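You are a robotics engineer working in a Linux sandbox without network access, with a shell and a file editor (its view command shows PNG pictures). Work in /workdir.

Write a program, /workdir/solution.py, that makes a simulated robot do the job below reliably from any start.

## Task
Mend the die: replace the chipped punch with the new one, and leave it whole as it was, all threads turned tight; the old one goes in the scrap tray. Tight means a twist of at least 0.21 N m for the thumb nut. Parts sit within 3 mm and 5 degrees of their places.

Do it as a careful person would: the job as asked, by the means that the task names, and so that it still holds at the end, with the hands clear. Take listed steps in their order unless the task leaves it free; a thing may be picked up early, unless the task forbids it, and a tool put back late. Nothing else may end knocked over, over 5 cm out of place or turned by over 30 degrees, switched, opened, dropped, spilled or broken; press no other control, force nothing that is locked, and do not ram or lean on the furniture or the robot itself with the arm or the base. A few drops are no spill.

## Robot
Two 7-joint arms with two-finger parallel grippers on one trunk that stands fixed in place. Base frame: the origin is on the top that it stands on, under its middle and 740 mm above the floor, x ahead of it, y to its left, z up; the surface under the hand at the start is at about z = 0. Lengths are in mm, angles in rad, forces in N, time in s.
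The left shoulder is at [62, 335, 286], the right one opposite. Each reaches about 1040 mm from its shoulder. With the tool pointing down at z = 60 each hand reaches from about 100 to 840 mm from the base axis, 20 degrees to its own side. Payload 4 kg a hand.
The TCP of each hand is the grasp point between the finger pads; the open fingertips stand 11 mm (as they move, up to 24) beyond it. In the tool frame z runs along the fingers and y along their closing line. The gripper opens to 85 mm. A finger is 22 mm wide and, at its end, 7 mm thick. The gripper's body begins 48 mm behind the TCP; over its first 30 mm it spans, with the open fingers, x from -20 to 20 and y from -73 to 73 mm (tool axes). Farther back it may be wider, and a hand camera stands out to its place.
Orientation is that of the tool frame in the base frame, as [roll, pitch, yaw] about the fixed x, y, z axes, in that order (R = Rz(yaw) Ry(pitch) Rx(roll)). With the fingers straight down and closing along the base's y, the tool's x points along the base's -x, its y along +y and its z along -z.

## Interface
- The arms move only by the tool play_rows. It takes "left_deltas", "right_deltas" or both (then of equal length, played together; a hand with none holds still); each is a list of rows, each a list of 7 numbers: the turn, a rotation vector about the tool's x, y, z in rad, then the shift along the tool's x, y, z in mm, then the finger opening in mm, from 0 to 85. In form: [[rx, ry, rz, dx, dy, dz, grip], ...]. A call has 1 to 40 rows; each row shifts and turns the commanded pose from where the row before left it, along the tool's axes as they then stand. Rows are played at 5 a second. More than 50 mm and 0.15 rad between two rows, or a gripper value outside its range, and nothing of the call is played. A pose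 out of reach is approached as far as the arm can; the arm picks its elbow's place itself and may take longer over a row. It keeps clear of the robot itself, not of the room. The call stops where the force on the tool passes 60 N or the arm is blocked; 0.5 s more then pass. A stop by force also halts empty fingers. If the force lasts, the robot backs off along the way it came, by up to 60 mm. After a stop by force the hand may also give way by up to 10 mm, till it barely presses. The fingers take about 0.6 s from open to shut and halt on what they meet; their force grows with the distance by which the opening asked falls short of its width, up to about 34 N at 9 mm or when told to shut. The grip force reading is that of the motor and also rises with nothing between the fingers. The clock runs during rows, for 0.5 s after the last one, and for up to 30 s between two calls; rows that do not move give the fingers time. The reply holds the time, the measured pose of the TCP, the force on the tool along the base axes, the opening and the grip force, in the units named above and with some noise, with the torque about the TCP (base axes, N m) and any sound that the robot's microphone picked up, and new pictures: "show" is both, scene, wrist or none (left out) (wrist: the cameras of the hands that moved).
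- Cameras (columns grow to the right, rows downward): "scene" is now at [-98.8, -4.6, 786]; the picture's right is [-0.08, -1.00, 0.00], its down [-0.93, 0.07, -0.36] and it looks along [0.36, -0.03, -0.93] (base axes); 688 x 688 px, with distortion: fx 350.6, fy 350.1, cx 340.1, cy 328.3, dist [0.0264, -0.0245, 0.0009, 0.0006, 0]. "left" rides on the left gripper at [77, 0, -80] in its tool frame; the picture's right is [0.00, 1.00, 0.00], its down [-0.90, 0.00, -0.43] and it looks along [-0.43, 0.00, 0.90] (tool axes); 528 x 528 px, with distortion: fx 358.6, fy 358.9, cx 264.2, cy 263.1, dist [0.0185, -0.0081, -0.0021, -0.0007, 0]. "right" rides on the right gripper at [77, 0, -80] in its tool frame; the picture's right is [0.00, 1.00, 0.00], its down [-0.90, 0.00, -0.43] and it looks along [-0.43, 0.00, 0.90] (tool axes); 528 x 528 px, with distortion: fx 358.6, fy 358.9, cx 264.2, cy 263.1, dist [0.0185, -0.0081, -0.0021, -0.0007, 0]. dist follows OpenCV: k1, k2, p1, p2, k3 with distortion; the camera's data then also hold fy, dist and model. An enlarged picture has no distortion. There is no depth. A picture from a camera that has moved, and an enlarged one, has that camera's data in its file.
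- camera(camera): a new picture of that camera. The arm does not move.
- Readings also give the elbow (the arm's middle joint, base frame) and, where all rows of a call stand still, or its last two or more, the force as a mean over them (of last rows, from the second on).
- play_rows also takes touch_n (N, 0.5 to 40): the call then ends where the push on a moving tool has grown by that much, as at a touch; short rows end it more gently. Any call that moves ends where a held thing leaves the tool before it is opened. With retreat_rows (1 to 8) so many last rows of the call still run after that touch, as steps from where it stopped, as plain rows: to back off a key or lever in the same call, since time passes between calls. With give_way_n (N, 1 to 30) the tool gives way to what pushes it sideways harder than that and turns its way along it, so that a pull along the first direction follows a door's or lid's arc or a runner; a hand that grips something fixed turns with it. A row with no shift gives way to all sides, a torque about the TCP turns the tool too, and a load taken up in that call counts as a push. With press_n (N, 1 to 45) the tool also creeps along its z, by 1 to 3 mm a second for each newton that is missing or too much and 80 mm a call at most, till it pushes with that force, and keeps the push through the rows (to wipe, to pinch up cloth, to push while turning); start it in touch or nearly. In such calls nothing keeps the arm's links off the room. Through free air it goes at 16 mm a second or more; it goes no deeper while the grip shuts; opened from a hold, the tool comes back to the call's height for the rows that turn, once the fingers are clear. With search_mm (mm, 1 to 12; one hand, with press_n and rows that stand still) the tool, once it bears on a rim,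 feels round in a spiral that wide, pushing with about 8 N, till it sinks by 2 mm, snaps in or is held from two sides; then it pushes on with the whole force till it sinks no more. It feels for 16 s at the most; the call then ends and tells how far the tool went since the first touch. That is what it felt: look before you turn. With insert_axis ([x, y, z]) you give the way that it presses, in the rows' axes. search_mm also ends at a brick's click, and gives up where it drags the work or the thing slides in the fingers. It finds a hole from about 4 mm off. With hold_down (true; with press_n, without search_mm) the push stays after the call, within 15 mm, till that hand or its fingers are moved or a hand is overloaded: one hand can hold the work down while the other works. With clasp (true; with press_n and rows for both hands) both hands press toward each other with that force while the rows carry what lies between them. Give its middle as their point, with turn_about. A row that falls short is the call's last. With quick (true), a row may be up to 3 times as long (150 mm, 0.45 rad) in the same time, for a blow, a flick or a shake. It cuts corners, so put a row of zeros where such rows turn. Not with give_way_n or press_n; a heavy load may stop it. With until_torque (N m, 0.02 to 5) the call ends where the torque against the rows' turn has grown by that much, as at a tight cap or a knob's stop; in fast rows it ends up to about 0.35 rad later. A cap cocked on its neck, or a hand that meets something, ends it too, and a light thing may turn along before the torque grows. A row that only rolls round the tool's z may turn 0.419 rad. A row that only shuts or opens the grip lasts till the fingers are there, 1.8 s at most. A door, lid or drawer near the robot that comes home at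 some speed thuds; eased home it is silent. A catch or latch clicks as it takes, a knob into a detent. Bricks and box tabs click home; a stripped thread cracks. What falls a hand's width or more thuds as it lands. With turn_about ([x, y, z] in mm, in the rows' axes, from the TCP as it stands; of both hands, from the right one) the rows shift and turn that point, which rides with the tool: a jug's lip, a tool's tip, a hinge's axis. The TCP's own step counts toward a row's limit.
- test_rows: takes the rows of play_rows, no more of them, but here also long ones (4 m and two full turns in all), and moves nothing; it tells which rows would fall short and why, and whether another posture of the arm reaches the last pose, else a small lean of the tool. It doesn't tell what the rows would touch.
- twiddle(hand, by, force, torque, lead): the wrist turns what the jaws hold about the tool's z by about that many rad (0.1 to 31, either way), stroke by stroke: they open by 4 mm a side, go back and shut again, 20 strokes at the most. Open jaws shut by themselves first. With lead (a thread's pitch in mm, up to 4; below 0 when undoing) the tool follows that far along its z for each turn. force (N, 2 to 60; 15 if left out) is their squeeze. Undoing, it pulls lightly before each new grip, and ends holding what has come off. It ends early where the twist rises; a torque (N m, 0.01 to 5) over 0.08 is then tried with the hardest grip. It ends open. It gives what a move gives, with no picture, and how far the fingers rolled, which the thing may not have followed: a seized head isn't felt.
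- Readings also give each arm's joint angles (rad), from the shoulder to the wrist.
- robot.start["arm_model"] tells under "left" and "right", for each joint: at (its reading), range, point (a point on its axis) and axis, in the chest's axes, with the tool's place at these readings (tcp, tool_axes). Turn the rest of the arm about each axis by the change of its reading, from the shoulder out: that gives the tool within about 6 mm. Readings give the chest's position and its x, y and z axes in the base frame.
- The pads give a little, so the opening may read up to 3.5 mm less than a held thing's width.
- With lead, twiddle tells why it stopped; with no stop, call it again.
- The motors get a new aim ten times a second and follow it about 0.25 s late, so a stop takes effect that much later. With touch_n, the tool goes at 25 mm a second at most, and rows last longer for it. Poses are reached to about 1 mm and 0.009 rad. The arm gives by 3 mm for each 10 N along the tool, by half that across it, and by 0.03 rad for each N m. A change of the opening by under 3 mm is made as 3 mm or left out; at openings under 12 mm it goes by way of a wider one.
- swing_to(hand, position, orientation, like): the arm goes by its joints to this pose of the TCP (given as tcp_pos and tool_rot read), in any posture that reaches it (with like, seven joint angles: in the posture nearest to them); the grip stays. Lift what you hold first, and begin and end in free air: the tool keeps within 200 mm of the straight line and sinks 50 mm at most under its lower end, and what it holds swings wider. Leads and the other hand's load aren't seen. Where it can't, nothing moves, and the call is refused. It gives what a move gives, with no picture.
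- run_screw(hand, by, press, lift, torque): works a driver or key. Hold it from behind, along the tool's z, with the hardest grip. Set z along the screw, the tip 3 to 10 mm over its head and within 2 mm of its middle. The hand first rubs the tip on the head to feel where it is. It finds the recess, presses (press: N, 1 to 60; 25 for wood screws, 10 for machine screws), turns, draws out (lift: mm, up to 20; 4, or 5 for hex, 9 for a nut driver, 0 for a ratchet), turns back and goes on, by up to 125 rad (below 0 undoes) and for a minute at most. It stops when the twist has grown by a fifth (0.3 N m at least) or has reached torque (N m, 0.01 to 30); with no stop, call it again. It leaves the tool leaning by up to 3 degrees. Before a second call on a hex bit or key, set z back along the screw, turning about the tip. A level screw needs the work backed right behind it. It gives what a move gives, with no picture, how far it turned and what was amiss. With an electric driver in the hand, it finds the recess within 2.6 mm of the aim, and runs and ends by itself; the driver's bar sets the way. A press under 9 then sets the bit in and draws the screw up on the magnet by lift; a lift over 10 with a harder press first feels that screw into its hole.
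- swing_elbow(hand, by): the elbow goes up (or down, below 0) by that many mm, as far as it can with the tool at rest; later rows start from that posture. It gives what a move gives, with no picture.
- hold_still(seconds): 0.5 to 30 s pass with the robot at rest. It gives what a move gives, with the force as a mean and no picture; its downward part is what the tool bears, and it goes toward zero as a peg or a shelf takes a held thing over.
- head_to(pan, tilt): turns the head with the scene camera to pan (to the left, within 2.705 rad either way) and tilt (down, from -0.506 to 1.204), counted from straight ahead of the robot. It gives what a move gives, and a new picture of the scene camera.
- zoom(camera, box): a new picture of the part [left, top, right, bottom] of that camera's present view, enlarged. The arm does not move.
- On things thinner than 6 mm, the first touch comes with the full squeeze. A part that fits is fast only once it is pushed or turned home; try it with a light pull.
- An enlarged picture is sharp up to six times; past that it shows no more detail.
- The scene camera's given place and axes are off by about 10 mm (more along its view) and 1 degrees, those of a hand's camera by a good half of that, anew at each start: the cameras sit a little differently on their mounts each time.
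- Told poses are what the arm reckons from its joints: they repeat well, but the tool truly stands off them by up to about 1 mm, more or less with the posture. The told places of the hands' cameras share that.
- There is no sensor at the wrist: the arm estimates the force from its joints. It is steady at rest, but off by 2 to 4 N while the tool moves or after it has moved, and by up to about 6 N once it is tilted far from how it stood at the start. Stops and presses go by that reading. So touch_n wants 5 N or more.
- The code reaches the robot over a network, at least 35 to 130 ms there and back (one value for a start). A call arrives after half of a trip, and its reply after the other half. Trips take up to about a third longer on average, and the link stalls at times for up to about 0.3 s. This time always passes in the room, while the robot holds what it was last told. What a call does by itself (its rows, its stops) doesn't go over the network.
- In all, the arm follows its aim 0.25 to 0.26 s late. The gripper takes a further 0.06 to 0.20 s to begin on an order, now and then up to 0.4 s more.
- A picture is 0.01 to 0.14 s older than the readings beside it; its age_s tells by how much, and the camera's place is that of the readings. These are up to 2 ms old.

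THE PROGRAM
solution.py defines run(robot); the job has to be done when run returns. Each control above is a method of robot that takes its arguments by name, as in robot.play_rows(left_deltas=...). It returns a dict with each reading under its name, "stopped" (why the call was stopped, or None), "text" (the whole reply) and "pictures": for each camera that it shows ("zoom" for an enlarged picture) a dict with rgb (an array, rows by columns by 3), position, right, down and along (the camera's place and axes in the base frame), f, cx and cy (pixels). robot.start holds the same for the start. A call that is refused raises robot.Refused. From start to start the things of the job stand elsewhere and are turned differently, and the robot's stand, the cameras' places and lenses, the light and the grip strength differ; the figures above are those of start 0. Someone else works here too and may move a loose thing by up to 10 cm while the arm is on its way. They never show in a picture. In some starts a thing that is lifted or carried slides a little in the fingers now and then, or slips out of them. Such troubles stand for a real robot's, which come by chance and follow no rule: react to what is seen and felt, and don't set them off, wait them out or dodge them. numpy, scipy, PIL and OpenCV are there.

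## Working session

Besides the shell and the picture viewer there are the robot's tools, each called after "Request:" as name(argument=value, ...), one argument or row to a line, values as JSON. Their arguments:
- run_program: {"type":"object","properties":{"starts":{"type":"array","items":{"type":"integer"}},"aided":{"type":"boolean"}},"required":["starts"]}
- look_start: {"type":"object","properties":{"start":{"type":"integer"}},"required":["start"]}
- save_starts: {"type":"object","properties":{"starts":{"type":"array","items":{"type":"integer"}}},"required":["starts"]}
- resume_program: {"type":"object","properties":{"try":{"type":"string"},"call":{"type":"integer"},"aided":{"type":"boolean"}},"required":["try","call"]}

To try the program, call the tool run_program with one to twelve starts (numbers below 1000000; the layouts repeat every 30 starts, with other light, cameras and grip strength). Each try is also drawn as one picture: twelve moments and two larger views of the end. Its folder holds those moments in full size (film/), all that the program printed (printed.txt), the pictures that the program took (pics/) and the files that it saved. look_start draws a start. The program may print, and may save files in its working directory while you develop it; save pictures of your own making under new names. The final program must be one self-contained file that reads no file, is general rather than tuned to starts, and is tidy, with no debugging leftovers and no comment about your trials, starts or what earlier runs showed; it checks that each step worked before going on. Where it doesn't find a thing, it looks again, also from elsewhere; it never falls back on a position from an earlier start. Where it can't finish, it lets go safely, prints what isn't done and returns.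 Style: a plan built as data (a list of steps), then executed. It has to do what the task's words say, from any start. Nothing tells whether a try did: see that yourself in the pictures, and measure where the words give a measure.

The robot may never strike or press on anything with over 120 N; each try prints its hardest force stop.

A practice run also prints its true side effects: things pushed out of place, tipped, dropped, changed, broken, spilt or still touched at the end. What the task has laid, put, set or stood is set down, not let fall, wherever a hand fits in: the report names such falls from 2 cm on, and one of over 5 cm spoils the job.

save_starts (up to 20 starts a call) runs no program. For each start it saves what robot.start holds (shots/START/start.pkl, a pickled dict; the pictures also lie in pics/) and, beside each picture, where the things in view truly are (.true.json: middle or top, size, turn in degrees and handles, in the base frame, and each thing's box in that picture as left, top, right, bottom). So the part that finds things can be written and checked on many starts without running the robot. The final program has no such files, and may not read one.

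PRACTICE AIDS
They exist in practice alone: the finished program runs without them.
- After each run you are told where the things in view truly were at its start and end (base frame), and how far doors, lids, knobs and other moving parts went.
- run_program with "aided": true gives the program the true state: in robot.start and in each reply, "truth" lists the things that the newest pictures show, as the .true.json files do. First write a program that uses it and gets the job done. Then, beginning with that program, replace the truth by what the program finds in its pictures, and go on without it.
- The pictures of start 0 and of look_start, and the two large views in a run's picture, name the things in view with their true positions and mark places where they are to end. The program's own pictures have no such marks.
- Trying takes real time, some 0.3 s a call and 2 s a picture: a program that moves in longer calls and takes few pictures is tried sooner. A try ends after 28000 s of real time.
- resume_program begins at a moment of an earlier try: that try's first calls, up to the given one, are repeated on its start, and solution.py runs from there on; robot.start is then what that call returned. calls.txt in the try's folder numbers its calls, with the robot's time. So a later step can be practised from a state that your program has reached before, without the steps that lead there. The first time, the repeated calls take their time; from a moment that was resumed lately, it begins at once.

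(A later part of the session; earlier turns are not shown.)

```bash
cd /workdir; cat src/f_job.py
```

```text
# ------------------------------------------------------------------------------------ handling

LEANS = np.radians([0, 15, -15, 30, -30, 45, -45, 60, -60])
PROBES = np.array([(0, 0, 0), (0, 0, 0), (0, 0, .02), (0, 0, -.02), (1, 0, 0), (-1, 0, 0), (0, 1, 0), (0, -1, 0),
                   (2, 0, 0), (-2, 0, 0), (1.2, 1.2, 0), (-1.2, -1.2, 0), (1.2, -1.2, 0), (-1.2, 1.2, 0),
                   (3, 0, 0), (-3, 0, 0)])      # the shifts and turns with which a part is offered to the die
MIRRORING = 'other'     # the colour of a part close to the hand, which it mirrors
TIGHT = .35         # N m: the twist that a nut must be felt to hold, which is 0.21 and a margin for noise
LEAD = PITCH / (2 * np.pi)


class Job(Shop):
    """What the hands do."""

    def __init__(self, robot):
        super().__init__(robot)
        self.tries = Counter()      # how often each hand and lean has been tried in the present step

    def find(self, thing):
        """A search leads far and high, so it is made with empty hands."""
        if not thing.known:
            self.recover(put_down=True)
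        super().find(thing)

    # Choosing a hold

    def rate_holds(self, arm, part, tools, places):
        """The cost of each pose of the tool with the part in its place: there, over it, and for seeing it."""
        hand, obstacles = hand_on(part), self.obstacles(arm, part)
        screens = [thing for thing in obstacles if thing is not self.bench.die]
        tops = placed(places, (part.body.top + 3) * UP[None])[:, 0]
        costs = np.where(arm.blind(raised(tools, 40), tops, screens), np.inf, arm.rate(tools, hand, obstacles))
        able = np.isfinite(costs)
        if able.any():
            above, behind = (np.where(arm.blind(over, tops[able], screens), np.inf, arm.rate(over, hand, obstacles))
                             for over in hovers(tools[able], places[0, 2, 3]))
            costs[able] += np.minimum(above, behind + 40)
        return costs

    def placings(self, arm, part, hold, targets):
        """The targets at which the arm can let go of the part held thus, best first; the least cost; the drop."""
        for drop, first in itertools.product((1, 6, 11), range(0, len(targets), 240)):
            some = targets[first:first + 240]
            costs = self.rate_holds(arm, part, raised(some @ inv(hold), drop), some) + np.arange(len(some)) / 8
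            if np.isfinite(costs).any():
                return ranked(some, costs), costs.min() + first / 8 + 20 * drop, drop
        return targets[:0], np.inf, 0

    def holds(self, part, targets):
        """The ways (arm, lean, grasps) to take the part so that it can be brought to a target, best first."""
        options, best = [], np.inf
        for lean, arm in itertools.product(LEANS, self.arms):
            cost = 300 * abs(lean) + 40 * (arm is not self.arms[0]) + 50 * self.tries[arm.name, lean]
            if cost < best:
                grasps = part.grasps(lean)
                costs = self.rate_holds(arm, part, grasps, np.broadcast_to(part.pose, grasps.shape))
                for alike in [costs < np.inf] if part.round else np.diag(costs < np.inf):
                    if alike.any():
                        costs[alike] += self.placings(arm, part, inv(grasps[alike][0]) @ part.pose, targets)[1]
                if np.isfinite(costs).any():
                    options.append((cost + costs.min(), arm, lean, ranked(grasps, costs)))
                    best = min(best, options[-1][0])
        return [option[1:] for option in sorted(options, key=lambda option: option[0])]

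    def stopover(self, part, targets):
        """A place on the bench to which one hold brings the part and from which another takes it on."""
        start, spots = part.pose, self.bench.spots(part, spacing=10)
        postures = sorted(part.postures, key=lambda posture: abs(posture[2, 2] - start[2, 2]))
        for spot, posture in itertools.product(spots[7 * self.tries.total()::5][:120], postures):
            part.pose = spot @ posture
            onward = self.holds(part, targets)
            part.pose = start
            if onward and self.holds(part, part.turnings(spot @ posture)):
                return part.turnings(spot @ posture)
        raise NoWay(f'no hold brings the {part.name} there')

    # Taking up

    def hover(self, arm, part, grasps):
        """Bring the open hand over the part, and measure it from there."""
        self.engage(arm)
        arm.open(part.opening)
        self.get_over(arm, grasps, part.pose[2, 3])
        if part.carrier is self.bench.die:
            self.locate(arm, part.carrier)
        self.locate(arm, part)

    def straddle(self, arm, part, lean=0.):
        """From over the part, lower the open fingers to either side of it."""
        lift = (part.body.top - part.body.bottom if part.upright else part.breadth) + 14
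        arm.approach(raised(part.grasp_like(arm.pose, lean), lift))
        self.locate(arm, part, MIRRORING)
        grasp = part.grasp_like(arm.pose, lean)
        arm.align(raised(grasp, lift))
        if arm.feel(grasp[2, 3] - arm.pose[2, 3], 8, pace=3):
            if arm.pose[2, 3] > grasp[2, 3] + 3:
                raise Mishap(f'the fingers met something at the {part.name}')
            arm.move(raised(arm.pose, 2))

    def draw(self, arm, part, force):
        """Lift the gripped part clear, and tell whether it came; one that holds fast is left where it is."""
        start, carrier = arm.pose, part.carrier
        part.hand_over(arm)
        arm.load = part
        if not (arm.lift(6, force, pace=1) and arm.lift(part.entry if carrier else 10, force + 6, pace=3)):
            if arm.grips(part):
                arm.move(start)
                part.hand_over(carrier)
                arm.load = None
                return False
        self.check_grip(arm)
        return True

    def take(self, part, targets):
        """Take the part up with a hold that suits one of the targets."""
        for arm, lean, grasps in self.holds(part, targets):
            self.tries[arm.name, lean] += 1
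            try:
                self.hover(arm, part, grasps)
            except NoWay:
                continue
            self.straddle(arm, part, lean)
            arm.shut(part)
            if not self.draw(arm, part, 20):
                raise Mishap(f'the {part.name} is stuck')
            return
        raise NoWay(f'neither hand gets at the {part.name}')

    # Putting down

    @staticmethod
    def check_grip(arm):
        if not arm.grips(arm.load):
            raise Mishap(f'the {arm.load.name} has slipped out of the fingers')

    def check_hold(self, arm):
        """Measure how the part lies in the fingers, where it may have slid."""
        self.check_grip(arm)
        part, before = arm.load, arm.load.local
        view = self.view(arm.camera, part.centre, part.extent + 10)
        spans, leeway = [6, 0, 8, 0, .2, 0], [2, 1.5, 1.5, .01, .04, .01]
        if fit(view, [part], self.bench.besides(part), spans, leeway, arm.pose[:3, :3], MIRRORING) < .7 * MATCH:
            part.local = before

    def look_below(self, arm, carrier, target):
        """Check the place where the held part is to go; a plate is held aside for that."""
        part, over = arm.load, arm.pose
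        if part.body.width:
            point = (carrier.pose @ target if carrier else target)[:3, 3]
            goals, costs = [], []
            for side in (-100, 100, -70, 70):
                offset = 0, side, over[2, 3] - point[2]
                lookouts, cost = self.lookouts(arm, point, offset, heading(over), self.bench.things)
                goals.append(lookouts)
                costs.append(cost - abs(side))
            self.travel(arm, ranked(np.concatenate(goals), np.concatenate(costs)))
        if carrier:
            self.locate(arm, carrier)
        else:
            self.bench.refresh(self.view(arm.camera))
            if self.bench.room(part, target[None])[0] < 6:
                raise Mishap(f'there is no room for the {part.name} after all')
        if part.body.width:
            self.travel(arm, over[None])

    def lower(self, arm, carrier, target, drop):
        """Lower the held part until it rests at the target, which is given in the carrier's frame."""
        part, fitting = arm.load, carrier is self.bench.die
        entry = part.entry if fitting else 12 + drop
        drop = 9 if fitting and part.body.flanks else drop      # a punch that far in slides home by itself

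        def goal(probe=np.eye(4)):
            return (carrier.pose @ target if carrier else target) @ probe @ inv(part.local)

        self.check_hold(arm)
        arm.approach(raised(goal(), entry))
        for x, y, twist in PROBES if fitting else PROBES[:2]:
            self.check_hold(arm)
            arm.align(raised(goal(pose((x, y, 0), turn(twist * UP))), entry))
            touched = arm.feel(goal()[2, 3] - 8 - arm.pose[2, 3], 6)
            self.check_grip(arm)
            if touched and arm.pose[2, 3] < goal()[2, 3] + drop + 2:
                return
            arm.move(raised(arm.pose, goal()[2, 3] + entry - arm.pose[2, 3]), pace=6)
        raise Mishap(f'the {part.name} does not go down')

    def put(self, arm, carrier, targets):
        """Put the held part down at one of the targets, and see that it is there."""
        part = arm.load
        self.check_hold(arm)
        targets, _, drop = self.placings(arm, part, part.local, targets)
        if not len(targets):
            raise NoWay(f'the {part.name} cannot be put there as it is held')
        target = targets[self.get_over(arm, raised(targets @ inv(part.local), drop), targets[0, 2, 3])]
        target = inv(carrier.pose) @ target if carrier else target
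        self.look_below(arm, carrier, target)
        self.lower(arm, carrier, target, drop)
        arm.open(part.opening)
        arm.load, part.carrier, part.local, part.doubt = None, carrier, target, 1
        arm.move(raised(arm.pose, 45), pace=10)
        try:
            self.locate(arm, part)
        except Mishap:
            if carrier is not self.bench.tray:
                raise
            self.locate(arm, carrier)       # it has rolled over between the tray's walls, red on red
            self.bench.enter(part, carrier.pose @ PUNCH_LYING, doubt=1)

    def bring(self, part, carrier):
        """See to it that the part is on the die, in the tray or, with no carrier, on the bench."""
        bench = self.bench
        for thing in (bench.die, carrier or bench.die, part):
            self.find(thing)
        if part.carrier is carrier:
            return
        if part.carrier not in self.arms:
            if part.doubt > 2:
                self.inspect(part)
            if not self.holds(part, self.targets(part, carrier)):
                spots = self.stopover(part, self.targets(part, carrier))
                self.take(part, spots)
                self.put(part.carrier, None, spots)
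            self.take(part, self.targets(part, carrier))
        self.put(part.carrier, carrier, self.targets(part, carrier))

    def targets(self, part, carrier):
        """The poses in which the part may be put on this carrier."""
        if carrier is None:
            return self.bench.spots(part)
        if carrier is self.bench.die:
            return part.turnings(carrier.pose @ part.seat)
        return np.concatenate([part.turnings(carrier.pose @ pose((x, 0, TRAY_FLOOR))) for x in (0, -20, 20)])

    # Turning nuts

    def reach_nut(self, nut):
        """Set the fingers of the hand that has most room to turn on either side of the nut."""
        options = []
        for arm in self.arms:
            grasps = nut.grasps(0.)
            costs = arm.rate(grasps, hand_rising(nut), self.obstacles(arm, nut))
            free = np.isfinite(costs)
            room = sum(np.cumprod([np.roll(free, way * step) for step in range(12)], axis=0).sum(0) for way in (1, -1))
            if free.any():
                merit = room.max() - 3 * (arm is not self.arms[0]) - 6 * self.tries[arm.name, 0]
                options.append((merit, arm, ranked(grasps, costs - 20 * room)))
        for _, arm, grasps in sorted(options, key=lambda option: -option[0]):
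            self.tries[arm.name, 0] += 1
            try:
                self.hover(arm, nut, grasps)
            except NoWay:
                continue
            self.straddle(arm, nut)
            return arm
        raise NoWay(f'neither hand gets at the {nut.name}')

    def strokes(self, nut, way):
        """Set the open hand at the nut for stroke after stroke.  Yields the arm, the nut's height and the stroke."""
        arm = self.reach_nut(nut)
        back, forth = (arm.free_roll(each, hand_rising(nut), self.around(arm, nut)) for each in (-way, way))
        back, stroke = min(back, 6), min(back + forth, 6)
        if stroke < 2.4 * TRIAL:
            raise Mishap(f'there is no room to turn the {nut.name}')
        start = heading(arm.pose) + way * back
        for _ in range(int(2 * THREAD / LEAD / stroke)):
            if arm.roll(-way * back):
                raise Mishap(f'the {arm.name} hand met something')
            self.locate(arm, nut, MIRRORING)
            arm.align(nut.grasp_like(arm.pose))
            yield arm, nut.local[2, 3] - NUT_HOME, stroke
            back = wrapped(way * (start - heading(arm.pose)) - 3) + 3

    def unscrew(self, nut):
        """Turn the nut up its stud until a light pull takes it off."""
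        for arm, height, stroke in self.strokes(nut, -1):
            rise = min(stroke * LEAD, max(THREAD - height, 0))
            arm.shut(nut)
            arm.roll(-stroke, rise)
            nut.pose = raised(nut.pose, rise)
            if height + rise > THREAD - 2.5 and self.draw(arm, nut, 8):
                return
            arm.open(nut.opening)
        raise Mishap(f'the {nut.name} does not come off')

    def screw_down(self, nut):
        """Turn the nut down its stud until it sits on the plate and has held a twist in two strokes."""
        firm = 0
        for arm, height, stroke in self.strokes(nut, 1):
            nearly_home = height - stroke * LEAD < 3
            angle = min(stroke - 2 * TRIAL * nearly_home, 2 * TRIAL if firm else np.inf)
            sink = min(angle * LEAD, max(height, 0))
            arm.shut(nut)
            arm.roll(angle, -sink, pace=.1 if nearly_home else .2, until_torque=1.8 * TIGHT)
            nut.pose = raised(nut.pose, -sink)
            peak = max(arm.reading('ft_torque')[2], *arm.torques()) if nearly_home else 0
            arm.open(nut.opening)
            if nearly_home and peak - np.mean(arm.torques()) > TIGHT:
                firm += 1
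            if firm >= 2 and height < 3.5:
                arm.move(raised(arm.pose, 45), pace=10)
                self.locate(arm, nut)
                return
        raise Mishap(f'the {nut.name} does not come tight')

    # Steps

    def take_off(self, part):
        self.find(self.bench.die)
        self.find(part)
        if part in self.bench.nuts and part.carrier is self.bench.die:
            self.unscrew(part)
        self.bring(part, None)

    def scrap(self, part):
        self.bring(part, self.bench.tray)

    def put_on(self, part):
        self.bring(part, self.bench.die)
        if part in self.bench.nuts:
            self.screw_down(part)

    def set_aside(self, arm):
        """Put what the hand holds on the bench, upright if that can be done."""
        part = arm.load
        for posture in part.postures:
            try:
                return self.put(arm, None, self.bench.spots(part) @ posture)
            except NoWay:
                continue
        raise NoWay(f'there is no place for the {part.name}')

    def recover(self, put_down):
        """After a mishap, free the hands and raise them; what is still held may be put on the bench."""
        for arm in self.arms:
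            if arm.load and not arm.grips(arm.load):
                arm.load.lose()
                arm.load = None
            if not arm.load and arm.grip != arm.opening:
                arm.open(arm.opening)
            if arm.pose[2, 3] < SAFE + 25:
                arm.feel(SAFE + 30 - arm.pose[2, 3], 20, pace=5)
            if arm.load and put_down:
                self.set_aside(arm)

    def start_afresh(self, things):
        """Empty the hands, look at the bench anew and doubt what is known of these things."""
        self.recover(put_down=True)
        for thing in things:
            if thing.carrier is None:
                thing.lose()
        if self.head:
            self.survey()

    def perform(self, action, things):
        """Do one step, trying again after each mishap.  Tells whether it is done."""
        self.tries.clear()
        last = None
        for attempt in range(12):
            try:
                if attempt % 4 == 3:
                    self.start_afresh(things)
                elif attempt:
                    self.recover(put_down=isinstance(last, NoWay))
                action(self, *things)
                return True
            except Mishap as mishap:
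                print(f'  {mishap}')
                last = mishap
        return False

    def give_up(self):
        """Put down what is held and take the hands away, as far as that can be done."""
        for put_down in (True, True, False):
            try:
                self.recover(put_down)
                self.rest_both()
                return
            except Mishap as mishap:
                print(f'  {mishap}')


# ---------------------------------------------------------------------------------------- plan

PLAN = [
    ('look round', Job.look_round),
    ('take stock of the bench', Job.take_stock),
    ('find the scrap tray', Job.find, 'scrap tray'),
    ('find the new punch', Job.find, 'new punch'),
    ('unscrew the first nut', Job.take_off, 'first nut'),
    ('unscrew the second nut', Job.take_off, 'second nut'),
    ('lift off the shank plate', Job.take_off, 'shank plate'),
    ('lift off the backing plate', Job.take_off, 'backing plate'),
    ('put the chipped punch in the scrap tray', Job.scrap, 'chipped punch'),
    ('put in the new punch', Job.put_on, 'new punch'),
    ('put back the backing plate', Job.put_on, 'backing plate'),
    ('put back the shank plate', Job.put_on, 'shank plate'),
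    ('screw the first nut on tight', Job.put_on, 'first nut'),
    ('screw the second nut on tight', Job.put_on, 'second nut'),
    ('take the hands away', Job.rest_both),
]


def run(robot):
    job = Job(robot)
    for number, (text, action, *names) in enumerate(PLAN):
        print(text)
        if not job.perform(action, [job.bench[name] for name in names]):
            job.give_up()
            print('Not done: ' + '; '.join(step[0] for step in PLAN[number:]) + '.')
            return
    print('The die is mended.')
```

```bash
cd /workdir; cat src/c_bench.py
```

```text
# --------------------------------------------------------------------------------------- bench

CELL = 5
FLOOR_PLAN = grid(*(np.arange(low, high, CELL) for low, high in ROOM), [0.]).reshape(
    (ROOM[0][1] - ROOM[0][0]) // CELL, -1, 3)
MATCH = .55         # the least agreement at which a thing counts as seen


class Bench:
    """What is known of the bench and of the things on it."""

    def __init__(self, columns):
        self.die, self.tray, self.rack = Thing('die', DIE), Thing('scrap tray', TRAY), Thing('rack', RACK)
        self.leaflet = Thing('leaflet', LEAFLET, postures=(LEAFLET_STANDING,))
        self.nuts = [Part(name, NUT, (x, 0, NUT_HOME + THREAD), 14, (UPRIGHT, NUT_ON_RIM))
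                     for name, x in (('first nut', -POST_X), ('second nut', POST_X))]
        self.plates = [Part('shank plate', SHANK_PLATE, (0, 0, 88), 33),
                       Part('backing plate', BACKING_PLATE, (0, 0, 70), 51)]
        self.old_punch, self.new_punch = (Part(name, solids, (0, 0, 40), 36, (UPRIGHT, PUNCH_LYING))
                                          for name, solids in (('chipped punch', OLD_PUNCH), ('new punch', NEW_PUNCH)))
        for part in self.nuts + self.plates + [self.old_punch]:
            part.carrier, part.local, part.found = self.die, raised(part.seat, -THREAD * (part in self.nuts)), True
        self.things = [self.die, self.leaflet, self.tray, self.rack,
                       *self.nuts, *self.plates, self.old_punch, self.new_punch]
        self.fixtures = [Thing('mast', MAST, np.eye(4), doubt=3), Thing('pole', POLE, POLE_FOOT, doubt=5),
                         *(Thing('column', COLUMN, pose(foot), doubt=3) for foot in columns)]
        self.top, self.walls = None, []
        self.free = np.zeros(FLOOR_PLAN.shape[:2], bool)

    def __getitem__(self, name):
        return next(thing for thing in self.things if thing.name == name)

    def besides(self, *things):
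        """Every known thing but these."""
        return [thing for thing in self.things + self.fixtures if thing.known and thing not in things]

    def group(self, thing):
        """A thing and the parts by which it is also recognised."""
        return [thing] + [part for part in self.nuts + self.plates if part.carrier is thing]

    def trace(self, view):
        """Find the outline of the mat on which the robot stands, and any wall along its long sides."""
        colours, green = view.rgb[view.lookup(FLOOR_PLAN)[0]] + 1, view.shows(FLOOR_PLAN, 'mat')
        near = green & (np.abs(norm(FLOOR_PLAN, axis=-1) - 100) < 25) & (FLOOR_PLAN[..., 0] > 0)
        if not near.any():
            raise Mishap('the mat is not to be seen')
        usual = np.median(colours[near], axis=0)
        alike = green & (norm(unit(colours) - unit(usual), axis=-1) < .16) & (colours[..., 1] > .5 * usual[1])
        _, labels = cv2.connectedComponents(cv2.morphologyEx(alike.astype(np.uint8), cv2.MORPH_OPEN, np.ones((3, 3))))
        mat = np.isin(labels, labels[near]) & (labels > 0)
        middle, sides, angle = cv2.minAreaRect(FLOOR_PLAN[mat][:, :2].astype(np.float32))
        frame = pose((*middle, 0)) @ spun(np.radians(angle + 90 * (sides[0] < sides[1])))
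        self.top, self.walls = Thing('mat', (Solid(max(sides), min(sides), -400, 400),), frame), []
        for angle in (-np.pi / 2, np.pi / 2):
            edge = frame @ spun(angle) @ pose((min(sides) / 2 + 25, 0, 0))
            points = placed(edge, grid([0], np.linspace(-.5, .5, 30) * max(sides), [20, 60, 120, 180, 240]))
            points = points[view.sees(points, self.fixtures)]
            faced = (edge[:3, 3] - view.eye) @ edge[:3, 0] > 60
            if faced and view.shows(points, 'steel').sum() > max(10, .4 * len(points)):
                self.walls.append(Thing('wall', (Solid(600, 3000, -500, 2000, x=300),), edge, doubt=15))
        self.free[:] = False

    def note_free(self, view):
        """Enter in the floor plan where the view shows bare mat and where it shows something else."""
        cells = FLOOR_PLAN.reshape(-1, 3)
        seen = (view.sees(cells, self.besides()) & (self.top.distance(cells) < 0)).reshape(self.free.shape)
        well_seen = cv2.erode(seen.astype(np.uint8), np.ones((5, 5))) > 0
        self.free = self.free & ~well_seen | seen & view.shows(FLOOR_PLAN, 'mat')

    def seated(self, thing):
        """Whether it is a part that is thought to be in its place on the die."""
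        if not (isinstance(thing, Part) and thing.upright and self.die.known):
            return False
        return (np.abs((thing.pose - self.die.pose @ thing.seat)[:3, 3]) < (4, 4, 12)).all()

    def match(self, thing, view, span, colour=None):
        """Fit a thing to the view near where it is thought to be, and tell how well it agrees."""
        group, twist = self.group(thing), 0 if thing.round else min(.3, span / thing.extent)
        spans, leeway = [span, span, 0, 0, 0, twist], [3, 3, 0, 0, 0, twist]
        if self.seated(thing):
            thing.pose, spans, leeway = self.die.pose @ thing.seat, np.zeros(6), [1.5, 1.5, .9, 0, 0, .02]
            if thing in self.nuts:
                spans, leeway = [0, 0, 11, 0, 0, 0], [1, 1, 3, 0, 0, 0]
        return fit(view, group, self.besides(*group), spans, leeway, colour=colour)

    def confirm(self, thing, view, colour=None):
        """Whether the view shows the thing about where it is thought to be; if so, update its pose."""
        before = thing.local
        if self.match(thing, view, 6 + max(view.doubt, thing.doubt), colour) < MATCH:
            thing.local = before
            return False
        thing.doubt = view.doubt
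        return True

    def solitude(self, thing, view):
        """The share of bare mat in what the view shows of the bench close round a thing."""
        cells = FLOOR_PLAN[np.abs(thing.distance(FLOOR_PLAN) - 18) < 8]
        cells = cells[view.sees(cells, self.besides(thing) + [thing])]
        return view.shows(cells, 'mat').mean() if len(cells) > 10 else 1

    @staticmethod
    def clashes(thing, others):
        """Whether the thing would have to cut into another to be there."""
        points = placed(thing.pose, thing.balls()[:, :3]) if isinstance(thing, Part) else thing.centre[None]
        return any(other.distance(points).min() < -4 for other in others)

    def candidates(self, thing, view):
        """The poses in which the view may show the thing, each as (score, pose)."""
        before, found = thing.pose, []
        group = self.group(thing)
        others = self.besides(*group)
        guesses = [guess for posture in thing.postures for guess in sightings(view, group, others, posture, self.top)]
        if isinstance(thing, Part) and self.die.known:
            guesses.append(self.die.pose @ thing.seat)
        for guess in guesses:
            thing.pose = guess
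            score = self.match(thing, view, 6 + thing.breadth / 20)
            score *= min(1, .4 + exposure(view, thing, others)) * min(1, .3 + self.solitude(thing, view))
            flipped = thing.upright and abs(wrapped(heading(thing.pose) - heading(before))) > np.pi / 2
            least = MATCH / 2 if thing is self.leaflet else MATCH       # its edges merge with the wall
            if score > least and (self.seated(thing) or not self.clashes(thing, others)):
                found.append((score, thing.pose @ spun(np.pi * flipped)))
        thing.pose = before
        return found

    def enter(self, thing, where, doubt):
        """Note that the thing has been seen there, and what it rests on."""
        thing.carrier, thing.local, thing.doubt, thing.found = None, where, doubt, True
        in_tray = (np.abs(placed(inv(self.tray.pose), thing.centre[None])[0, :2]) < (60, 45)).all()
        if self.seated(thing):
            thing.hand_over(self.die)
        elif isinstance(thing, Part) and self.tray.known and in_tray:
            thing.hand_over(self.tray)

    def spot(self, thing, view):
        """Whether the view shows the thing anywhere; if so, update its pose."""
        found = self.candidates(thing, view)
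        if found:
            self.enter(thing, max(found, key=lambda each: each[0])[1], view.doubt)
        return bool(found)

    def refresh(self, view):
        """Update whatever stands on the bench by itself and lies well within the view."""
        for thing in self.things:
            if thing.known and thing.carrier is None and thing is not self.leaflet:
                group = self.group(thing)
                others = self.besides(*group)
                if exposure(view, thing, others) > .6 and not self.confirm(thing, view):
                    if colouring(view, group, others, 'mat') > .2:
                        self.spot(thing, view)
        self.note_free(view)

    def room(self, part, poses):
        """For each pose, the width of the bare strip of mat that would be left round the part."""
        spans = CELL * cv2.distanceTransform(cv2.medianBlur(self.free.astype(np.uint8), 3), cv2.DIST_L2, 5)
        ends = np.linspace(-1, 1, 5) * (part.body.length / 2 - 14) if part.body.width else np.zeros(1)
        points = placed(poses, np.outer(ends, EAST) + 10 * UP)
        cells = np.clip(np.rint((points - FLOOR_PLAN[0, 0])[..., :2] / CELL).astype(int), 0, np.array(spans.shape) - 1)
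        others = [thing.distance(points) - thing.doubt for thing in self.besides(part)
                  if isinstance(thing.carrier, (Thing, type(None)))]
        return np.min([spans[cells[..., 0], cells[..., 1]], *others], axis=0).min(-1) - part.breadth / 2

    def spots(self, part, spacing=4):
        """Upright poses on bare mat where the part may be set down, the handiest first."""
        cells = FLOOR_PLAN[::spacing, ::spacing][self.free[::spacing, ::spacing]]
        poses = (pose(cells)[:, None] @ spun(HEADINGS[::2] + heading(self.top.pose))).reshape(-1, 4, 4)
        room, places = self.room(part, poses), poses[:, :3, 3]
        cost = norm(places - self.die.centre, axis=-1) + 8 * np.maximum(30 - room, 0)
        if self.new_punch.carrier is None and part is not self.new_punch:
            cost += 4 * np.maximum(90 + part.body.length / 2 - norm(places - self.new_punch.centre, axis=-1), 0)
        return ranked(poses, np.where(room > 12, cost, np.inf))[:3600]
```

```bash
cd /workdir; cat dev/ed.py; cat dev/rdbg.py; cat dev/replay.py; grep -h -o "refused: .*" runs/*/printed.txt | sed 's/[0-9.-]\+/N/g' | sort | uniq -c | sort -rn | head; cat runs/018_start104/printed.txt | head -60
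```

```text
def sub(f,a,b,n=1):
    s=open(f).read(); assert s.count(a)==n,(f,a,s.count(a)); open(f,'w').write(s.replace(a,b))
def cut(f,a,b,new):
    s=open(f).read(); assert s.count(a)==1,(a,s.count(a)); i=s.index(a); j=s.index(b,i); open(f,'w').write(s[:i]+new+s[j:])
Z,V,B,A,S,J=['/workdir/src/'+x+'.py' for x in('a_base','b_vision','c_bench','d_arm','e_shop','f_job')]
"""exec; state(run, call) -> m (module), job at the first mishap at or after that call"""
exec(open('/workdir/dev/replay.py').read())
class Halt(BaseException): pass
def state(d,call,current=False):
    m,rb=load('/workdir/runs/'+d,current=current); box={}
    def pr(*a):
        if rb.n>=call: box['exc']=sys.exc_info(); print('halt',rb.n,*a); raise Halt
    m.print=pr
    try: play(m,rb)
    except Halt: pass
    del m.print
    src=open('/workdir/dev/dbg.py').read(); exec(src[src.index('def plan_map'):src.index('def until')]+src[src.index('def why'):src.index("if __name__=='__main__'")],m.__dict__)
    fr={}; tb=box['exc'][2] if box.get('exc') else None
    while tb: fr[tb.tb_frame.f_code.co_name]=tb.tb_frame.f_locals; tb=tb.tb_next
    return m,rb.job,rb,fr
def at(d,call,current=False):
    """state just before this call would be made"""
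    m,rb=load('/workdir/runs/'+d,until=call-1,current=current); m.print=lambda *a:None; fr={}
    try: m.run(rb)
    except End:
        tb=sys.exc_info()[2]
        while tb: fr[tb.tb_frame.f_code.co_name]=tb.tb_frame.f_locals; tb=tb.tb_next
    del m.print
    src=open('/workdir/dev/dbg.py').read(); exec(src[src.index('def plan_map'):src.index('def until')]+src[src.index('def why'):src.index("if __name__=='__main__'")],m.__dict__)
    return m,rb.job,rb,fr
"""usage: exec(open('dev/replay.py').read()); G,rb=load('runs/012_start1'); patch G; rb.play(until)"""
import sys,pickle,glob,os,re,time,numpy as np,cv2,copy
np.set_printoptions(precision=2,suppress=True,linewidth=200)
class Refused(Exception): pass
class End(BaseException): pass
def records(d):
    R=[]; f=open(d+'/rec.pkl','rb')
    while True:
        try: R.append(pickle.load(f))
        except EOFError: break
    files=sorted(glob.glob(d+'/pics/*.png'),key=lambda p:(int(os.path.basename(p).split('_')[0]),p)); i=0
    for name,k,r in R:
        if isinstance(r,dict):
            for c in sorted(r['pictures']):
                assert files[i].endswith(c+'.png'),(files[i],c); r['pictures'][c]['file']=files[i]; i+=1
    return R
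def loaded(r):
    r=dict(r); P={}
    for c,p in r['pictures'].items():
        rgb=np.ascontiguousarray(cv2.imread(p['file'])[...,::-1]); assert int(rgb.sum())==p['rgb'][1]; P[c]={**p,'rgb':rgb}
    r['pictures']=P; return r
class Replay:
    Refused=Refused
    def __init__(s,d,until=10**9):
        s.R=records(d); s.n=0; s.start=loaded(s.R[0][2]); s.until=until; s.truth={}; s.diverged=None
    def __getattr__(s,name):
        def call(**k):
            if s.n>=s.until or s.n+1>=len(s.R): raise End()
            nm,kk,r=s.R[s.n+1]
            if nm!=name: print('DIVERGED at',s.n+1,nm,name); raise End()
            s.n+=1
            if isinstance(r,str): raise Refused(r)
            s.truth=r.get('truth',s.truth); return loaded(r)
        return call
def load(d,until=10**9,current=False):
    src=''.join(open(f).read() for f in sorted(glob.glob('/workdir/src/[a-z]_*.py'))) if current else open(d+'/solution.py').read().split('# ---- DEV RECORDER')[0]
    import types; m=types.ModuleType('sol'); sys.modules['sol']=m; open('/tmp/replay_src.py','w').write(src); exec(compile(src,'/tmp/replay_src.py','exec'),m.__dict__)
    rb=Replay(d,until); m.print=lambda *a:print('[%d]'%rb.n,*a)
    v=open('/workdir/dev/vlib.py').read(); exec('import pickle,json\n'+v[v.index('def undist'):],m.__dict__)
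    J=m.Job.__init__
    def init(s,r): J(s,r); rb.__dict__['job']=s
    m.Job.__init__=init
    return m,rb
def play(m,rb):
    try: m.run(rb)
    except End: pass
def wrap(obj,name,after):
    f=getattr(obj,name)
    def g(*a,**k):
        r=f(*a,**k); after(r,*a,**k); return r
    setattr(obj,name,g)
[0 t0] look round
[10 t24] take stock of the bench
[34 t70] find the scrap tray
[34 t70] find the new punch
[55 t101] unscrew the first nut
[162 t292] unscrew the second nut
[363 t586] lift off the shank plate
[399 t636] lift off the backing plate
[441 t698] put the chipped punch in the scrap tray
[474 t744] put in the new punch
[540 t856] put back the backing plate
[560 t884]   the left arm finds no way there
[592 t938]   neither hand gets at the backing plate
[604 t967]   neither hand gets at the backing plate
[637 t1025]   neither hand gets at the backing plate
[651 t1049]   the fingers did not close on the backing plate
[663 t1075]   neither hand gets at the backing plate
[675 t1104]   neither hand gets at the backing plate
[709 t1170]   neither hand gets at the backing plate
[721 t1200]   neither hand gets at the backing plate
[740 t1235]   the fingers did not close on the backing plate
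[752 t1261]   neither hand gets at the backing plate
[790 t1324]   the fingers did not close on the backing plate
[800 t1344] Not done: put back the backing plate; put back the shank plate; screw the first nut on tight; screw the second nut on tight; take the hands away.
```

```bash
cd /workdir; cat dev/mock.py
```

```text
exec(open('/workdir/dev/vlib.py').read())
import copy
LAY=pickle.load(open('/workdir/dev/layouts.pkl','rb'))
PAINT={'die':[((60,70,105),(35,45,80)),((40,50,60),(30,40,50)),((150,150,150),(70,90,80))]+[((110,110,110),(60,65,60))]*2+[((120,120,120),(90,100,90))]*2+[((175,175,175),(90,95,90))]*2,
 'backing plate':[((15,90,170),(10,60,110))],'shank plate':[((25,25,35),(15,45,40)),((150,150,150),(70,80,70))],
 'first nut':[((170,130,10),(70,80,10))],'second nut':[((170,130,10),(70,80,10))],
 'new punch':[((190,140,10),(70,80,10))]*3,'chipped punch':[((190,15,15),(130,8,8))]+[((30,30,30),(25,25,25))]*2,
 'scrap tray':[None,None,((160,8,18),(120,8,14))]+[((190,12,22),(130,8,14))]*4,'rack':[((230,225,210),(140,140,130)),((170,170,170),(100,100,100))],
 'leaflet':[((190,185,175),(120,120,110)),None]}
class Refused(Exception): pass
class Mock:
    Refused=Refused
    def __init__(s,seed,trouble=0,verbose=False):
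        s.rng=r=np.random.default_rng(seed); st=start_of(seed); T=truth_of(seed); L=LAY[seed%30]; s.t=0; s.log=[]; s.calls=Counter(); s.trouble=trouble; s.verbose=verbose
        s.chain={h:Chain(st['arm_model'][h],st['chest position']) for h in('left','right')}
        s.q={h:np.array(st[h+'_joint angles']) for h in s.chain}; s.cmd={h:s.chain[h].forward(s.q[h])[0] for h in s.chain}; s.told=dict(s.cmd)
        s.gap={h:85. for h in s.chain}; s.held={h:None for h in s.chain}; s.tq={h:0 for h in s.chain}; s.terr={h:r.normal(0,.4,3) for h in s.chain}
        s.pic={c:{k:v for k,v in p.items() if k not in('dist','fy')} for c,p in st['pictures'].items()}
        s.mount={h:inv(pose(st[h+'_tcp_pos'],Rotation.from_euler('xyz',st[h+'_tool_rot']).as_matrix()))@camera_pose(s.pic[h]) for h in s.chain}
        s.cerr={c:pose(r.normal(0,1,3)*np.array([5,5,9])*k,turn(r.normal(0,.01,3)*k)) for c,k in(('scene',1),('left',.55),('right',.55))}
        a=1.2; s.scene=pose((-98,0,786),np.column_stack([[0,-1,0],[-np.sin(a),0,-np.cos(a)],[np.cos(a),0,-np.sin(a)]]))
        s.b=b=Bench([c.points[0]*(1,1,0) for c in s.chain.values()])
        def at(n): t=T[n]; return flat(*t.get('centre',t.get('top'))[:2],np.radians(t['yaw']))
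        b.die.pose=at('die base'); b.tray.pose=at('scrap tray'); off=pose((b.die.pose-L['die'])[:3,3])
        b.new_punch.pose=at('punch') if 'punch' in T else flat(200,-400)
        if T.get('punch',{}).get('tilt',0)>10: b.new_punch.pose=flat(-14,156,np.radians(160))@pose((-22,0,0))@PUNCH_LYING
        b.rack.pose=off@L['rack']; b.leaflet.pose=off@L['leaflet']; b.top=Thing('mat',(Solid(*L['top'][:2],-400,400),),off@L['top'][2])
        b.walls=[Thing('wall',(Solid(600,3000,-500,2000,x=310),),off@w) for w in L['walls']]
        for t in b.things: t.found=True
        for t in b.fixtures: t.doubt=0
        s.h={n:0. for n in b.nuts}; s.wound={n:.3 for n in b.nuts}; s.moved=False; s.slipat=r.integers(150,900) if trouble&2 else -1; s.carry=0
        s.start=dict(st); s.start.update(s.reply())
    def note(s,m):
        if not s.log or s.log[-1][1][:30]!=m[:30]:
            s.log.append((round(s.t),m))
            if s.verbose: print('   MOCK %.0f %s'%(s.t,m))
    def true(s,h,T=None): return pose(s.terr[h])@(s.told[h] if T is None else T)
    def reply(s,stopped=None,text=''):
        r=dict(t=s.t,stopped=stopped,text=text,pictures={})
        for h in s.chain:
            T=s.told[h]; r[h+'_tcp_pos']=T[:3,3].round(1); r[h+'_tool_rot']=Rotation.from_matrix(T[:3,:3]).as_euler('xyz').round(3)
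            r[h+'_finger_gap']=s.gap[h]; r[h+'_joint angles']=s.q[h].round(3); r[h+'_ft_torque']=[0,0,s.tq[h]+s.rng.normal(0,.01)]; r[h+'_contact_force']=[0,0,0]; r[h+'_grip_force']=0
        if 'pictures' in getattr(s,'_keep',{}): pass
        return r if s.t else {k:v for k,v in r.items() if k!='pictures'}
    def ik(s,h,q,T,n=3):
        c=s.chain[h]
        for _ in range(n): q=np.clip(c.toward(q,T)[0],*c.limits.T)
        return q,c.toward(q,T)[1]
    def hits(s,h,q,T):
        b=s.b; hand=hand_balls(s.gap[h]); p=s.held[h]
        links=s.chain[h].balls(q,np.zeros((0,4)))[3:]; B=np.vstack([links,balls_at(s.true(h,T),hand)])
        out=[('bench',(B[:,2]-B[:,3]).min())]+[(t.name,(t.distance(B[:,:3])-B[:,3]).min()) for t in b.things+b.fixtures+b.walls if t is not p]
        o='left' if h=='right' else 'right'; O=s.chain[o].balls(s.q[o],hand_balls(s.gap[o]))
        out.append(('other arm',(norm(B[:,None,:3]-O[:,:3],axis=-1)-B[:,3:]-O[:,3]).min()))
        return min(out,key=lambda e:e[1])
    def floor(s,p,P):
        b=s.b; D=inv(b.die.pose)@P
        if abs(D[0,3])<80 and abs(D[1,3])<48 and P[2,2]>.9:
            pts=np.array([[-52,0,0],[52,0,0.]]) if p.body.width else np.zeros((1,3))
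            e=min(norm((placed(D,pts)-placed(p.seat@spun(k),pts))[:,:2],axis=-1).max() for k in(0,np.pi))
            if p.body.width: return p.seat[2,3] if e<1 or(e<3 and D[2,3]<92) else 93 if e<3 else 115
            if p in b.nuts: return p.seat[2,3] if e<.9 or(e<3 and D[2,3]<114) else 115
            return 40 if e<2.5 or(e<4 and D[2,3]<68) else 70
        Y=inv(b.tray.pose)@P
        low=0 if P[2,2]>.9 else 2.5 if p.body.flanks else 14.7
        return low+(4 if abs(Y[0,3])<60 and abs(Y[1,3])<45 else 0)
    def threaded(s,p): return p in s.h and p.carrier is s.b.die
    def test_rows(s,**k):
        s.calls['test']+=1; s.t+=.1; (key,rows),=k.items(); h=key[:-7]; T=s.cmd[h]; q=s.q[h]; assert 0<len(rows)<=40
        for i,r in enumerate(rows):
            n=int(max(norm(r[:3])/.2,norm(r[3:6])/50))+1
            for j in range(1,n+1):
                q,e=s.ik(h,q,T@pose(np.array(r[3:6])*j/n,turn(np.array(r[:3])*j/n)),2)
                if e>.005: return s.reply(text='would fall short: row %d'%i)
            T=T@pose(r[3:6],turn(r[:3]))
        return s.reply(text='every row is in reach')
    def release(s,h,slip=False):
        p=s.held[h]; s.held[h]=None; s.tq[h]=0; b=s.b
        if s.threaded(p): return
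        P=p.pose.copy(); z=s.floor(p,P); fall=P[2,3]-z
        if fall>12 and not slip: s.note('FALL %s %.0f'%(p.name,fall))
        yaw=heading(P)-np.pi/2
        if P[2,2]>.997 and not(slip and p.body.flanks) or not p.body.flanks or z>20: P=flat(*P[:2,3],yaw,z)
        else:
            s.note('lies %s'%p.name); P=flat(*P[:2,3],bearing(P[:3,2]) if not slip else s.rng.uniform(0,6),4*(z>3))@PUNCH_LYING
        p.carrier=None; p.local=P
        if z>20:
            p.hand_over(b.die)
            if abs(z-p.seat[2,3])<.1: p.local=pose(p.seat[:3,3]+np.r_[s.rng.normal(0,.3,2),0]*(p not in s.h),spun(np.pi*(abs(wrapped(heading(p.local)-np.pi/2))>1.5 and p.body.width>0))[:3,:3])
            else: s.note('MISPLACED %s'%p.name)
            if p in s.h: s.h[p]=THREAD; s.wound[p]=0
        elif z>3 and z<7: p.hand_over(b.tray)
    def fingers(s,h,g):
        p=s.held[h]
        if p and g>p.breadth: s.release(h)
        elif p: return
        if g<s.gap[h]:
            for p in s.b.things[4:]:
                c=placed(inv(s.true(h)),p.centre[None])[0]
                if abs(c[0])<14 and abs(c[1])<(s.gap[h]-p.breadth)/2+.5 and 2<c[2]<fingertip(p.breadth)+2 and g<p.breadth:
                    s.held[h]=p; s.gap[h]=p.breadth
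                    if abs(c[1])>1.5 or abs(c[0])>2 and p.carrier is s.b.die and s.told[h][2,2]<-.99: s.note('OFFGRIP %s %s'%(p.name,c))
                    if not s.threaded(p):
                        me=s; 
                        class C: known=True; pose=property(lambda _:me.true(h))
                        p.hand_over(C()); p.local=pose((0,-c[1],0))@p.local
                    return
        s.gap[h]=g
    def play_rows(s,touch_n=None,until_torque=None,**k):
        s.calls['play']+=1; (key,rows),=k.items(); h=key[:-7]; b=s.b; stopped=None; s.t+=.6
        if not 0<len(rows)<=40: raise Refused('rows')
        for r in rows:
            if norm(r[3:6])>50 or norm(r[:3])>(.419 if norm(r[:2])==0 and norm(r[3:6])==0 else .15 if norm(r[:2])>0 else .21): raise AssertionError('long row %s'%r)
        for r in rows:
            r=np.array(r,float); s.t+=max(.2,norm(r[3:6])/25*bool(touch_n))
            if abs(r[6]-s.gap[h])>1 and not(s.held[h] and r[6]<s.gap[h]): s.t+=.6; s.fingers(h,r[6])
            if not r[:6].any(): continue
            n=int(norm(r[3:6])/.7)+1 if touch_n else 1; T0=s.cmd[h]
            for j in range(1,n+1):
                T=T0@pose(r[3:6]*j/n,turn(r[:3]*j/n)); p=s.held[h]
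                q,e=s.ik(h,s.q[h],T,2 if n>1 else 3)
                if e>.005: s.note('SHORT %s %.3f'%(h,e)); stopped='blocked'; break
                if p and s.threaded(p):
                    if s.h[p]>=THREAD-1e-6 and abs(r[2])<1e-2 and T[2,3]>s.told[h][2,3]+.2:
                        me=s
                        class C: known=True; pose=property(lambda _:me.true(h))
                        p.hand_over(C())
                    elif touch_n and T[2,3]>s.told[h][2,3]: stopped='touch'; break
                    else:
                        a=r[2]/n
                        if s.h[p]<=0 and(a>0 or s.wound[p]>0): s.wound[p]=np.clip(s.wound[p]+3*a,0,.45+.1*(s.b.die.pose[0,3]%2)); s.tq[h]=s.wound[p]*(a>0)
                        else: s.h[p]=np.clip(s.h[p]-a*LEAD,0,THREAD)
                        p.local=pose((*p.seat[:2,3],98+s.h[p]))
                        if until_torque and s.tq[h]>until_torque: stopped='torque'
                elif p:
                    P=s.true(h,T)@p.local; z=s.floor(p,P)
                    if P[2,3]<z-.3 and P[2,3]<p.pose[2,3]-1e-3:
                        if not touch_n: s.note('RAM %s %.0f %.0f'%(p.name,P[2,3],z))
                        elif z>p.seat[2,3]+1 and z>20: s.note('blocked %s'%p.name)
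                        stopped='touch'; break
                    stopped=s.carrying(h,p,P,not touch_n)
                if j==n or touch_n:
                    name,d=s.hits(h,q,T)
                    if d<-.3 and touch_n and d<s.hits(h,s.q[h],s.told[h])[1]: s.note('touch %s'%name); stopped='touch'; break
                    if d<-1: s.note('HIT %s %s %.0f'%(h,name,d))
                s.q[h],s.told[h],s.cmd[h]=q,T,T
                if stopped: break
            if stopped: s.cmd[h]=s.told[h]; break
            s.mover(h)
        return s.reply(stopped)
    def swing_to(s,hand,position,orientation,like):
        s.calls['swing']+=1; h=hand; b=s.b; G=pose(position,Rotation.from_euler('xyz',orientation).as_matrix())
        q1,e=s.ik(h,np.array(like)+s.rng.normal(0,.03)*np.array([1,0,1,0,0,0,0]),G,6)
        if e>.003: raise Refused('no posture')
        q0=s.q[h]; n=int(np.abs(q1-q0).max()/.04)+1; s.t+=.5+np.abs(q1-q0).max()/.33
        for j in range(1,n+1):
            q=q0+(q1-q0)*j/n; T=s.chain[h].forward(q)[0]; p=s.held[h]; stopped=None
            if p: stopped=s.carrying(h,p,s.true(h,T)@p.local,j%3==0)
            name,d=s.hits(h,q,T)
            if d<-1: s.note('HIT %s %s %.0f'%(h,name,d))
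            s.q[h],s.told[h],s.cmd[h]=q,T,T
            if stopped: return s.reply(stopped)
            s.mover(h)
        return s.reply()
    def carrying(s,h,p,P,free):
        b=s.b; z=s.floor(p,P); B=balls_at(P,p.balls())
        if z<20 or P[2,3]>118:
            for t in b.things+b.fixtures+b.walls:
                if t is not p and (t.distance(B[:,:3])-B[:,3]).min()<-3: s.note('LOADHIT %s %s'%(p.name,t.name))
        if p.pose[2,3]>125 and free:
            s.carry+=1
            if s.carry*8>=s.slipat>0 and z<20: s.slipat=-1; s.note('slip out %s'%p.name); s.release(h,True); s.gap[h]=0; return 'the held thing left'
            elif s.trouble&2 and s.rng.random()<.03: s.note('slide %s'%p.name); c=pose(placed(inv(s.true(h)),p.centre[None])[0]); p.local=nudge(c,np.array([s.rng.normal(0,1.5),0,abs(s.rng.normal(0,1.5)),0,s.rng.normal(0,.04),0]))@p.local
    def mover(s,h):
        b=s.b
        if s.trouble&1 and not s.moved:
            t=[b.new_punch,b.tray,b.die][int(s.b.top.pose[0,3])%3]
            if norm((s.told[h][:3,3]-t.centre)[:2])<150 and 180<s.told[h][2,3]<300:
                s.moved=True; P=t.pose
                for _ in range(200):
                    t.pose=flat(*s.rng.uniform(-70,70,2))@P@spun(s.rng.normal(0,.2))
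                    pts=placed(t.pose,grid(*(np.linspace(-.5,.5,5)*k for k in(t.body.length,t.breadth)),[10]))
                    if b.top.distance(pts).max()<-5 and min(o.distance(pts).min() for o in b.besides(*b.group(t),b.old_punch))>25: break
                else: t.pose=P
                s.note('moved %s %s'%(t.name,(t.pose-P)[:2,3]))
    def head_to(s,pan,tilt):
        s.t+=2; r=s.reply(); r['pictures']={'scene':s.picture('scene',None)}; return r
    def zoom(s,camera,box):
        s.calls['zoom']+=1; s.t+=.15; r=s.reply(); r['pictures']={'zoom':s.picture(camera,box)}; return r
    def picture(s,c,box):
        p=s.pic[c]; N=len(p['rgb']); told=s.scene if c=='scene' else s.told[c]@s.mount[c]
        C=(told if c=='scene' else s.true(c)@s.mount[c])@s.cerr[c]
        out=dict(position=told[:3,3],right=told[:3,0],down=told[:3,1],along=told[:3,2],f=p['f'],cx=p['cx'],cy=p['cy'],rgb=p['rgb'])
        if box is None: return out
        assert 0<=box[0]<box[2]<=N and 0<=box[1]<box[3]<=N,box
        k=N/(box[2]-box[0]); f=p['f']*k; cx=(p['cx']+.5-box[0])*k-.5; cy=(p['cy']+.5-box[1])*k-.5
        u,v=np.meshgrid((np.arange(N,dtype=np.float32)-cx)/f,(np.arange(N,dtype=np.float32)-cy)/f)
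        D=(np.dstack([u,v,np.ones_like(u)])@C[:3,:3].T).astype(np.float32); E=C[:3,3]; b=s.b
        Z=np.where(D[...,2]<-1e-3,-E[2]/np.minimum(D[...,2],-1e-3),1e5).astype(np.float32)
        F=inv(b.top.pose); d=D@F[:2,:3].T.astype(np.float32); e=placed(F,E[None])[0]
        d=np.maximum(np.abs(e[0]+Z*d[...,0])-b.top.body.length/2,np.abs(e[1]+Z*d[...,1])-b.top.body.width/2)
        im=np.array([(25,130,95),(200,200,195),(10,50,12)],np.uint8)[(d>0)*1+(d>20)]
        for w in b.walls:
            n=w.pose[:3,0]; t=((w.pose[:3,3]-E)@n+10)/np.maximum(D@n.astype(np.float32),1e-6); m=t<Z; Z[m]=t[m]; im[m]=(170,168,160)
        Ci=inv(C)
        def window(P):
            L=placed(Ci,P)
            if L[:,2].max()<5: return None
            if L[:,2].min()<5: return slice(0,N),slice(0,N)
            px=L[:,:2]/L[:,2:]*f+[cx,cy]; lo=np.clip(px.min(0)-1,0,N).astype(int); hi=np.clip(px.max(0)+2,0,N).astype(int)
            return None if (hi<=lo).any() else(slice(lo[1],hi[1]),slice(lo[0],hi[0]))
        for t in b.things+b.fixtures:
            P=t.pose; Pi=inv(P)
            for i,so in enumerate(t.solids):
                col=PAINT[t.name][i] if t.name in PAINT else((60,60,75),(50,50,65)) if t.name!='column' else((170,170,170),(150,150,150))
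                if col is None: continue
                if not t.upright and t.body.colour=='gold': col=(col[0],(130,105,12))
                half=np.array([so.length,so.width or so.length,so.top-so.bottom])/2; mid=np.array([so.x,so.y,(so.top+so.bottom)/2])
                W=window(placed(P,mid+grid(*[[-1,1]]*3)*half))
                if W is None: continue
                o=(placed(Pi,E[None])[0]-mid).astype(np.float32); dd=D[W]@Pi[:3,:3].T.astype(np.float32)+1e-9; dx,dy,dz=dd[...,0],dd[...,1],dd[...,2]
                za,zb=(-half[2]-o[2])/dz,(half[2]-o[2])/dz; z0,z1=np.minimum(za,zb),np.maximum(za,zb)
                if so.width:
                    xa,xb,ya,yb=(-half[0]-o[0])/dx,(half[0]-o[0])/dx,(-half[1]-o[1])/dy,(half[1]-o[1])/dy
                    t0=np.maximum(np.minimum(xa,xb),np.minimum(ya,yb)); t1=np.minimum(np.maximum(xa,xb),np.maximum(ya,yb))
                else:
                    A=dx*dx+dy*dy; B=(o[0]*dx+o[1]*dy)/A; Q=B*B-(o[0]**2+o[1]**2-half[0]**2)/A; R=np.sqrt(np.maximum(Q,0)); t0,t1=-B-R,np.where(Q>0,-B+R,-1e9)
                tt=np.maximum(t0,z0); m=(tt<np.minimum(t1,z1))&(tt>1)&(tt<Z[W]); x,y=o[0]+tt*dx,o[1]+tt*dy
                top=m&(z0>=t0)&(dz<0)&((np.abs(x)<half[0]-so.bevel)&(np.abs(y)<half[1]-so.bevel) if so.width else np.hypot(x,y)<half[0]-so.bevel)
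                Z[W][m]=tt[m]; im[W][m]=col[1]; im[W][top]=col[0]
                for hx,hd in so.holes: im[W][top&(np.hypot(x-hx,y)<hd/2)]=(60,60,55) if t.name=='shank plate' else(25,25,20)
        for h in s.chain:
            for x in np.vstack([s.chain[h].balls(s.q[h],np.zeros((0,4)))*[1,1,1,.85],balls_at(s.true(h),hand_balls(s.gap[h]))*[1,1,1,.95]]):
                L=placed(Ci,x[None,:3])[0]
                if L[2]>x[3]+5:
                    W=window(x[:3]+grid(*[[-1,1]]*3)*x[3]*.8) if L[2]>1.5*x[3]+6 else None
                    if W is None: continue
                    dd=D[W]; A=(dd*dd).sum(-1); B=dd@(x[:3]-E).astype(np.float32)/A; Q=B*B-(L@L-x[3]**2)/A; tt=B-np.sqrt(np.maximum(Q,0)); m=(Q>0)&(tt<Z[W]); Z[W][m]=tt[m]; im[W][m]=(12,12,12) if x[3]<35 else(180,180,180)
        out.update(f=f,cx=cx,cy=cy,rgb=im); s.last=im; return out
    def verdict(s):
        b=s.b; bad=[p.name for p in b.plates+[b.new_punch] if p.carrier is not b.die or norm((p.local-p.seat)[:3,3])>2 or(p.body.width and p.local[0,0]<0)]
        bad+=[n.name for n in b.nuts if n.carrier is not b.die or s.h[n]>0 or s.wound[n]<.21]+['old']*(b.old_punch.carrier is not b.tray)
        return bad
if __name__=='__main__':
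    import io,contextlib,traceback
    verbose='-v' in sys.argv; tr=int(next((a[2:] for a in sys.argv if a.startswith('-t')),0))
    for seed in [int(a) for a in sys.argv[1:] if a[0]!='-']:
        m=Mock(seed,tr,verbose); t0=time.time(); buf=io.StringIO()
        try:
            with contextlib.redirect_stdout(sys.stdout if verbose else buf): run(m)
        except Exception: print(traceback.format_exc()[-1500:])
        mis=[l.strip() for l in buf.getvalue().splitlines() if l.startswith('  ')]
        print(seed,'BAD' if m.verdict() else 'ok',m.verdict()[:2],'t %.0f real %.0f'%(m.t,time.time()-t0),dict(m.calls),m.log[:8],mis[:5],flush=True)
        if verbose: sheet([m.last],1)
```

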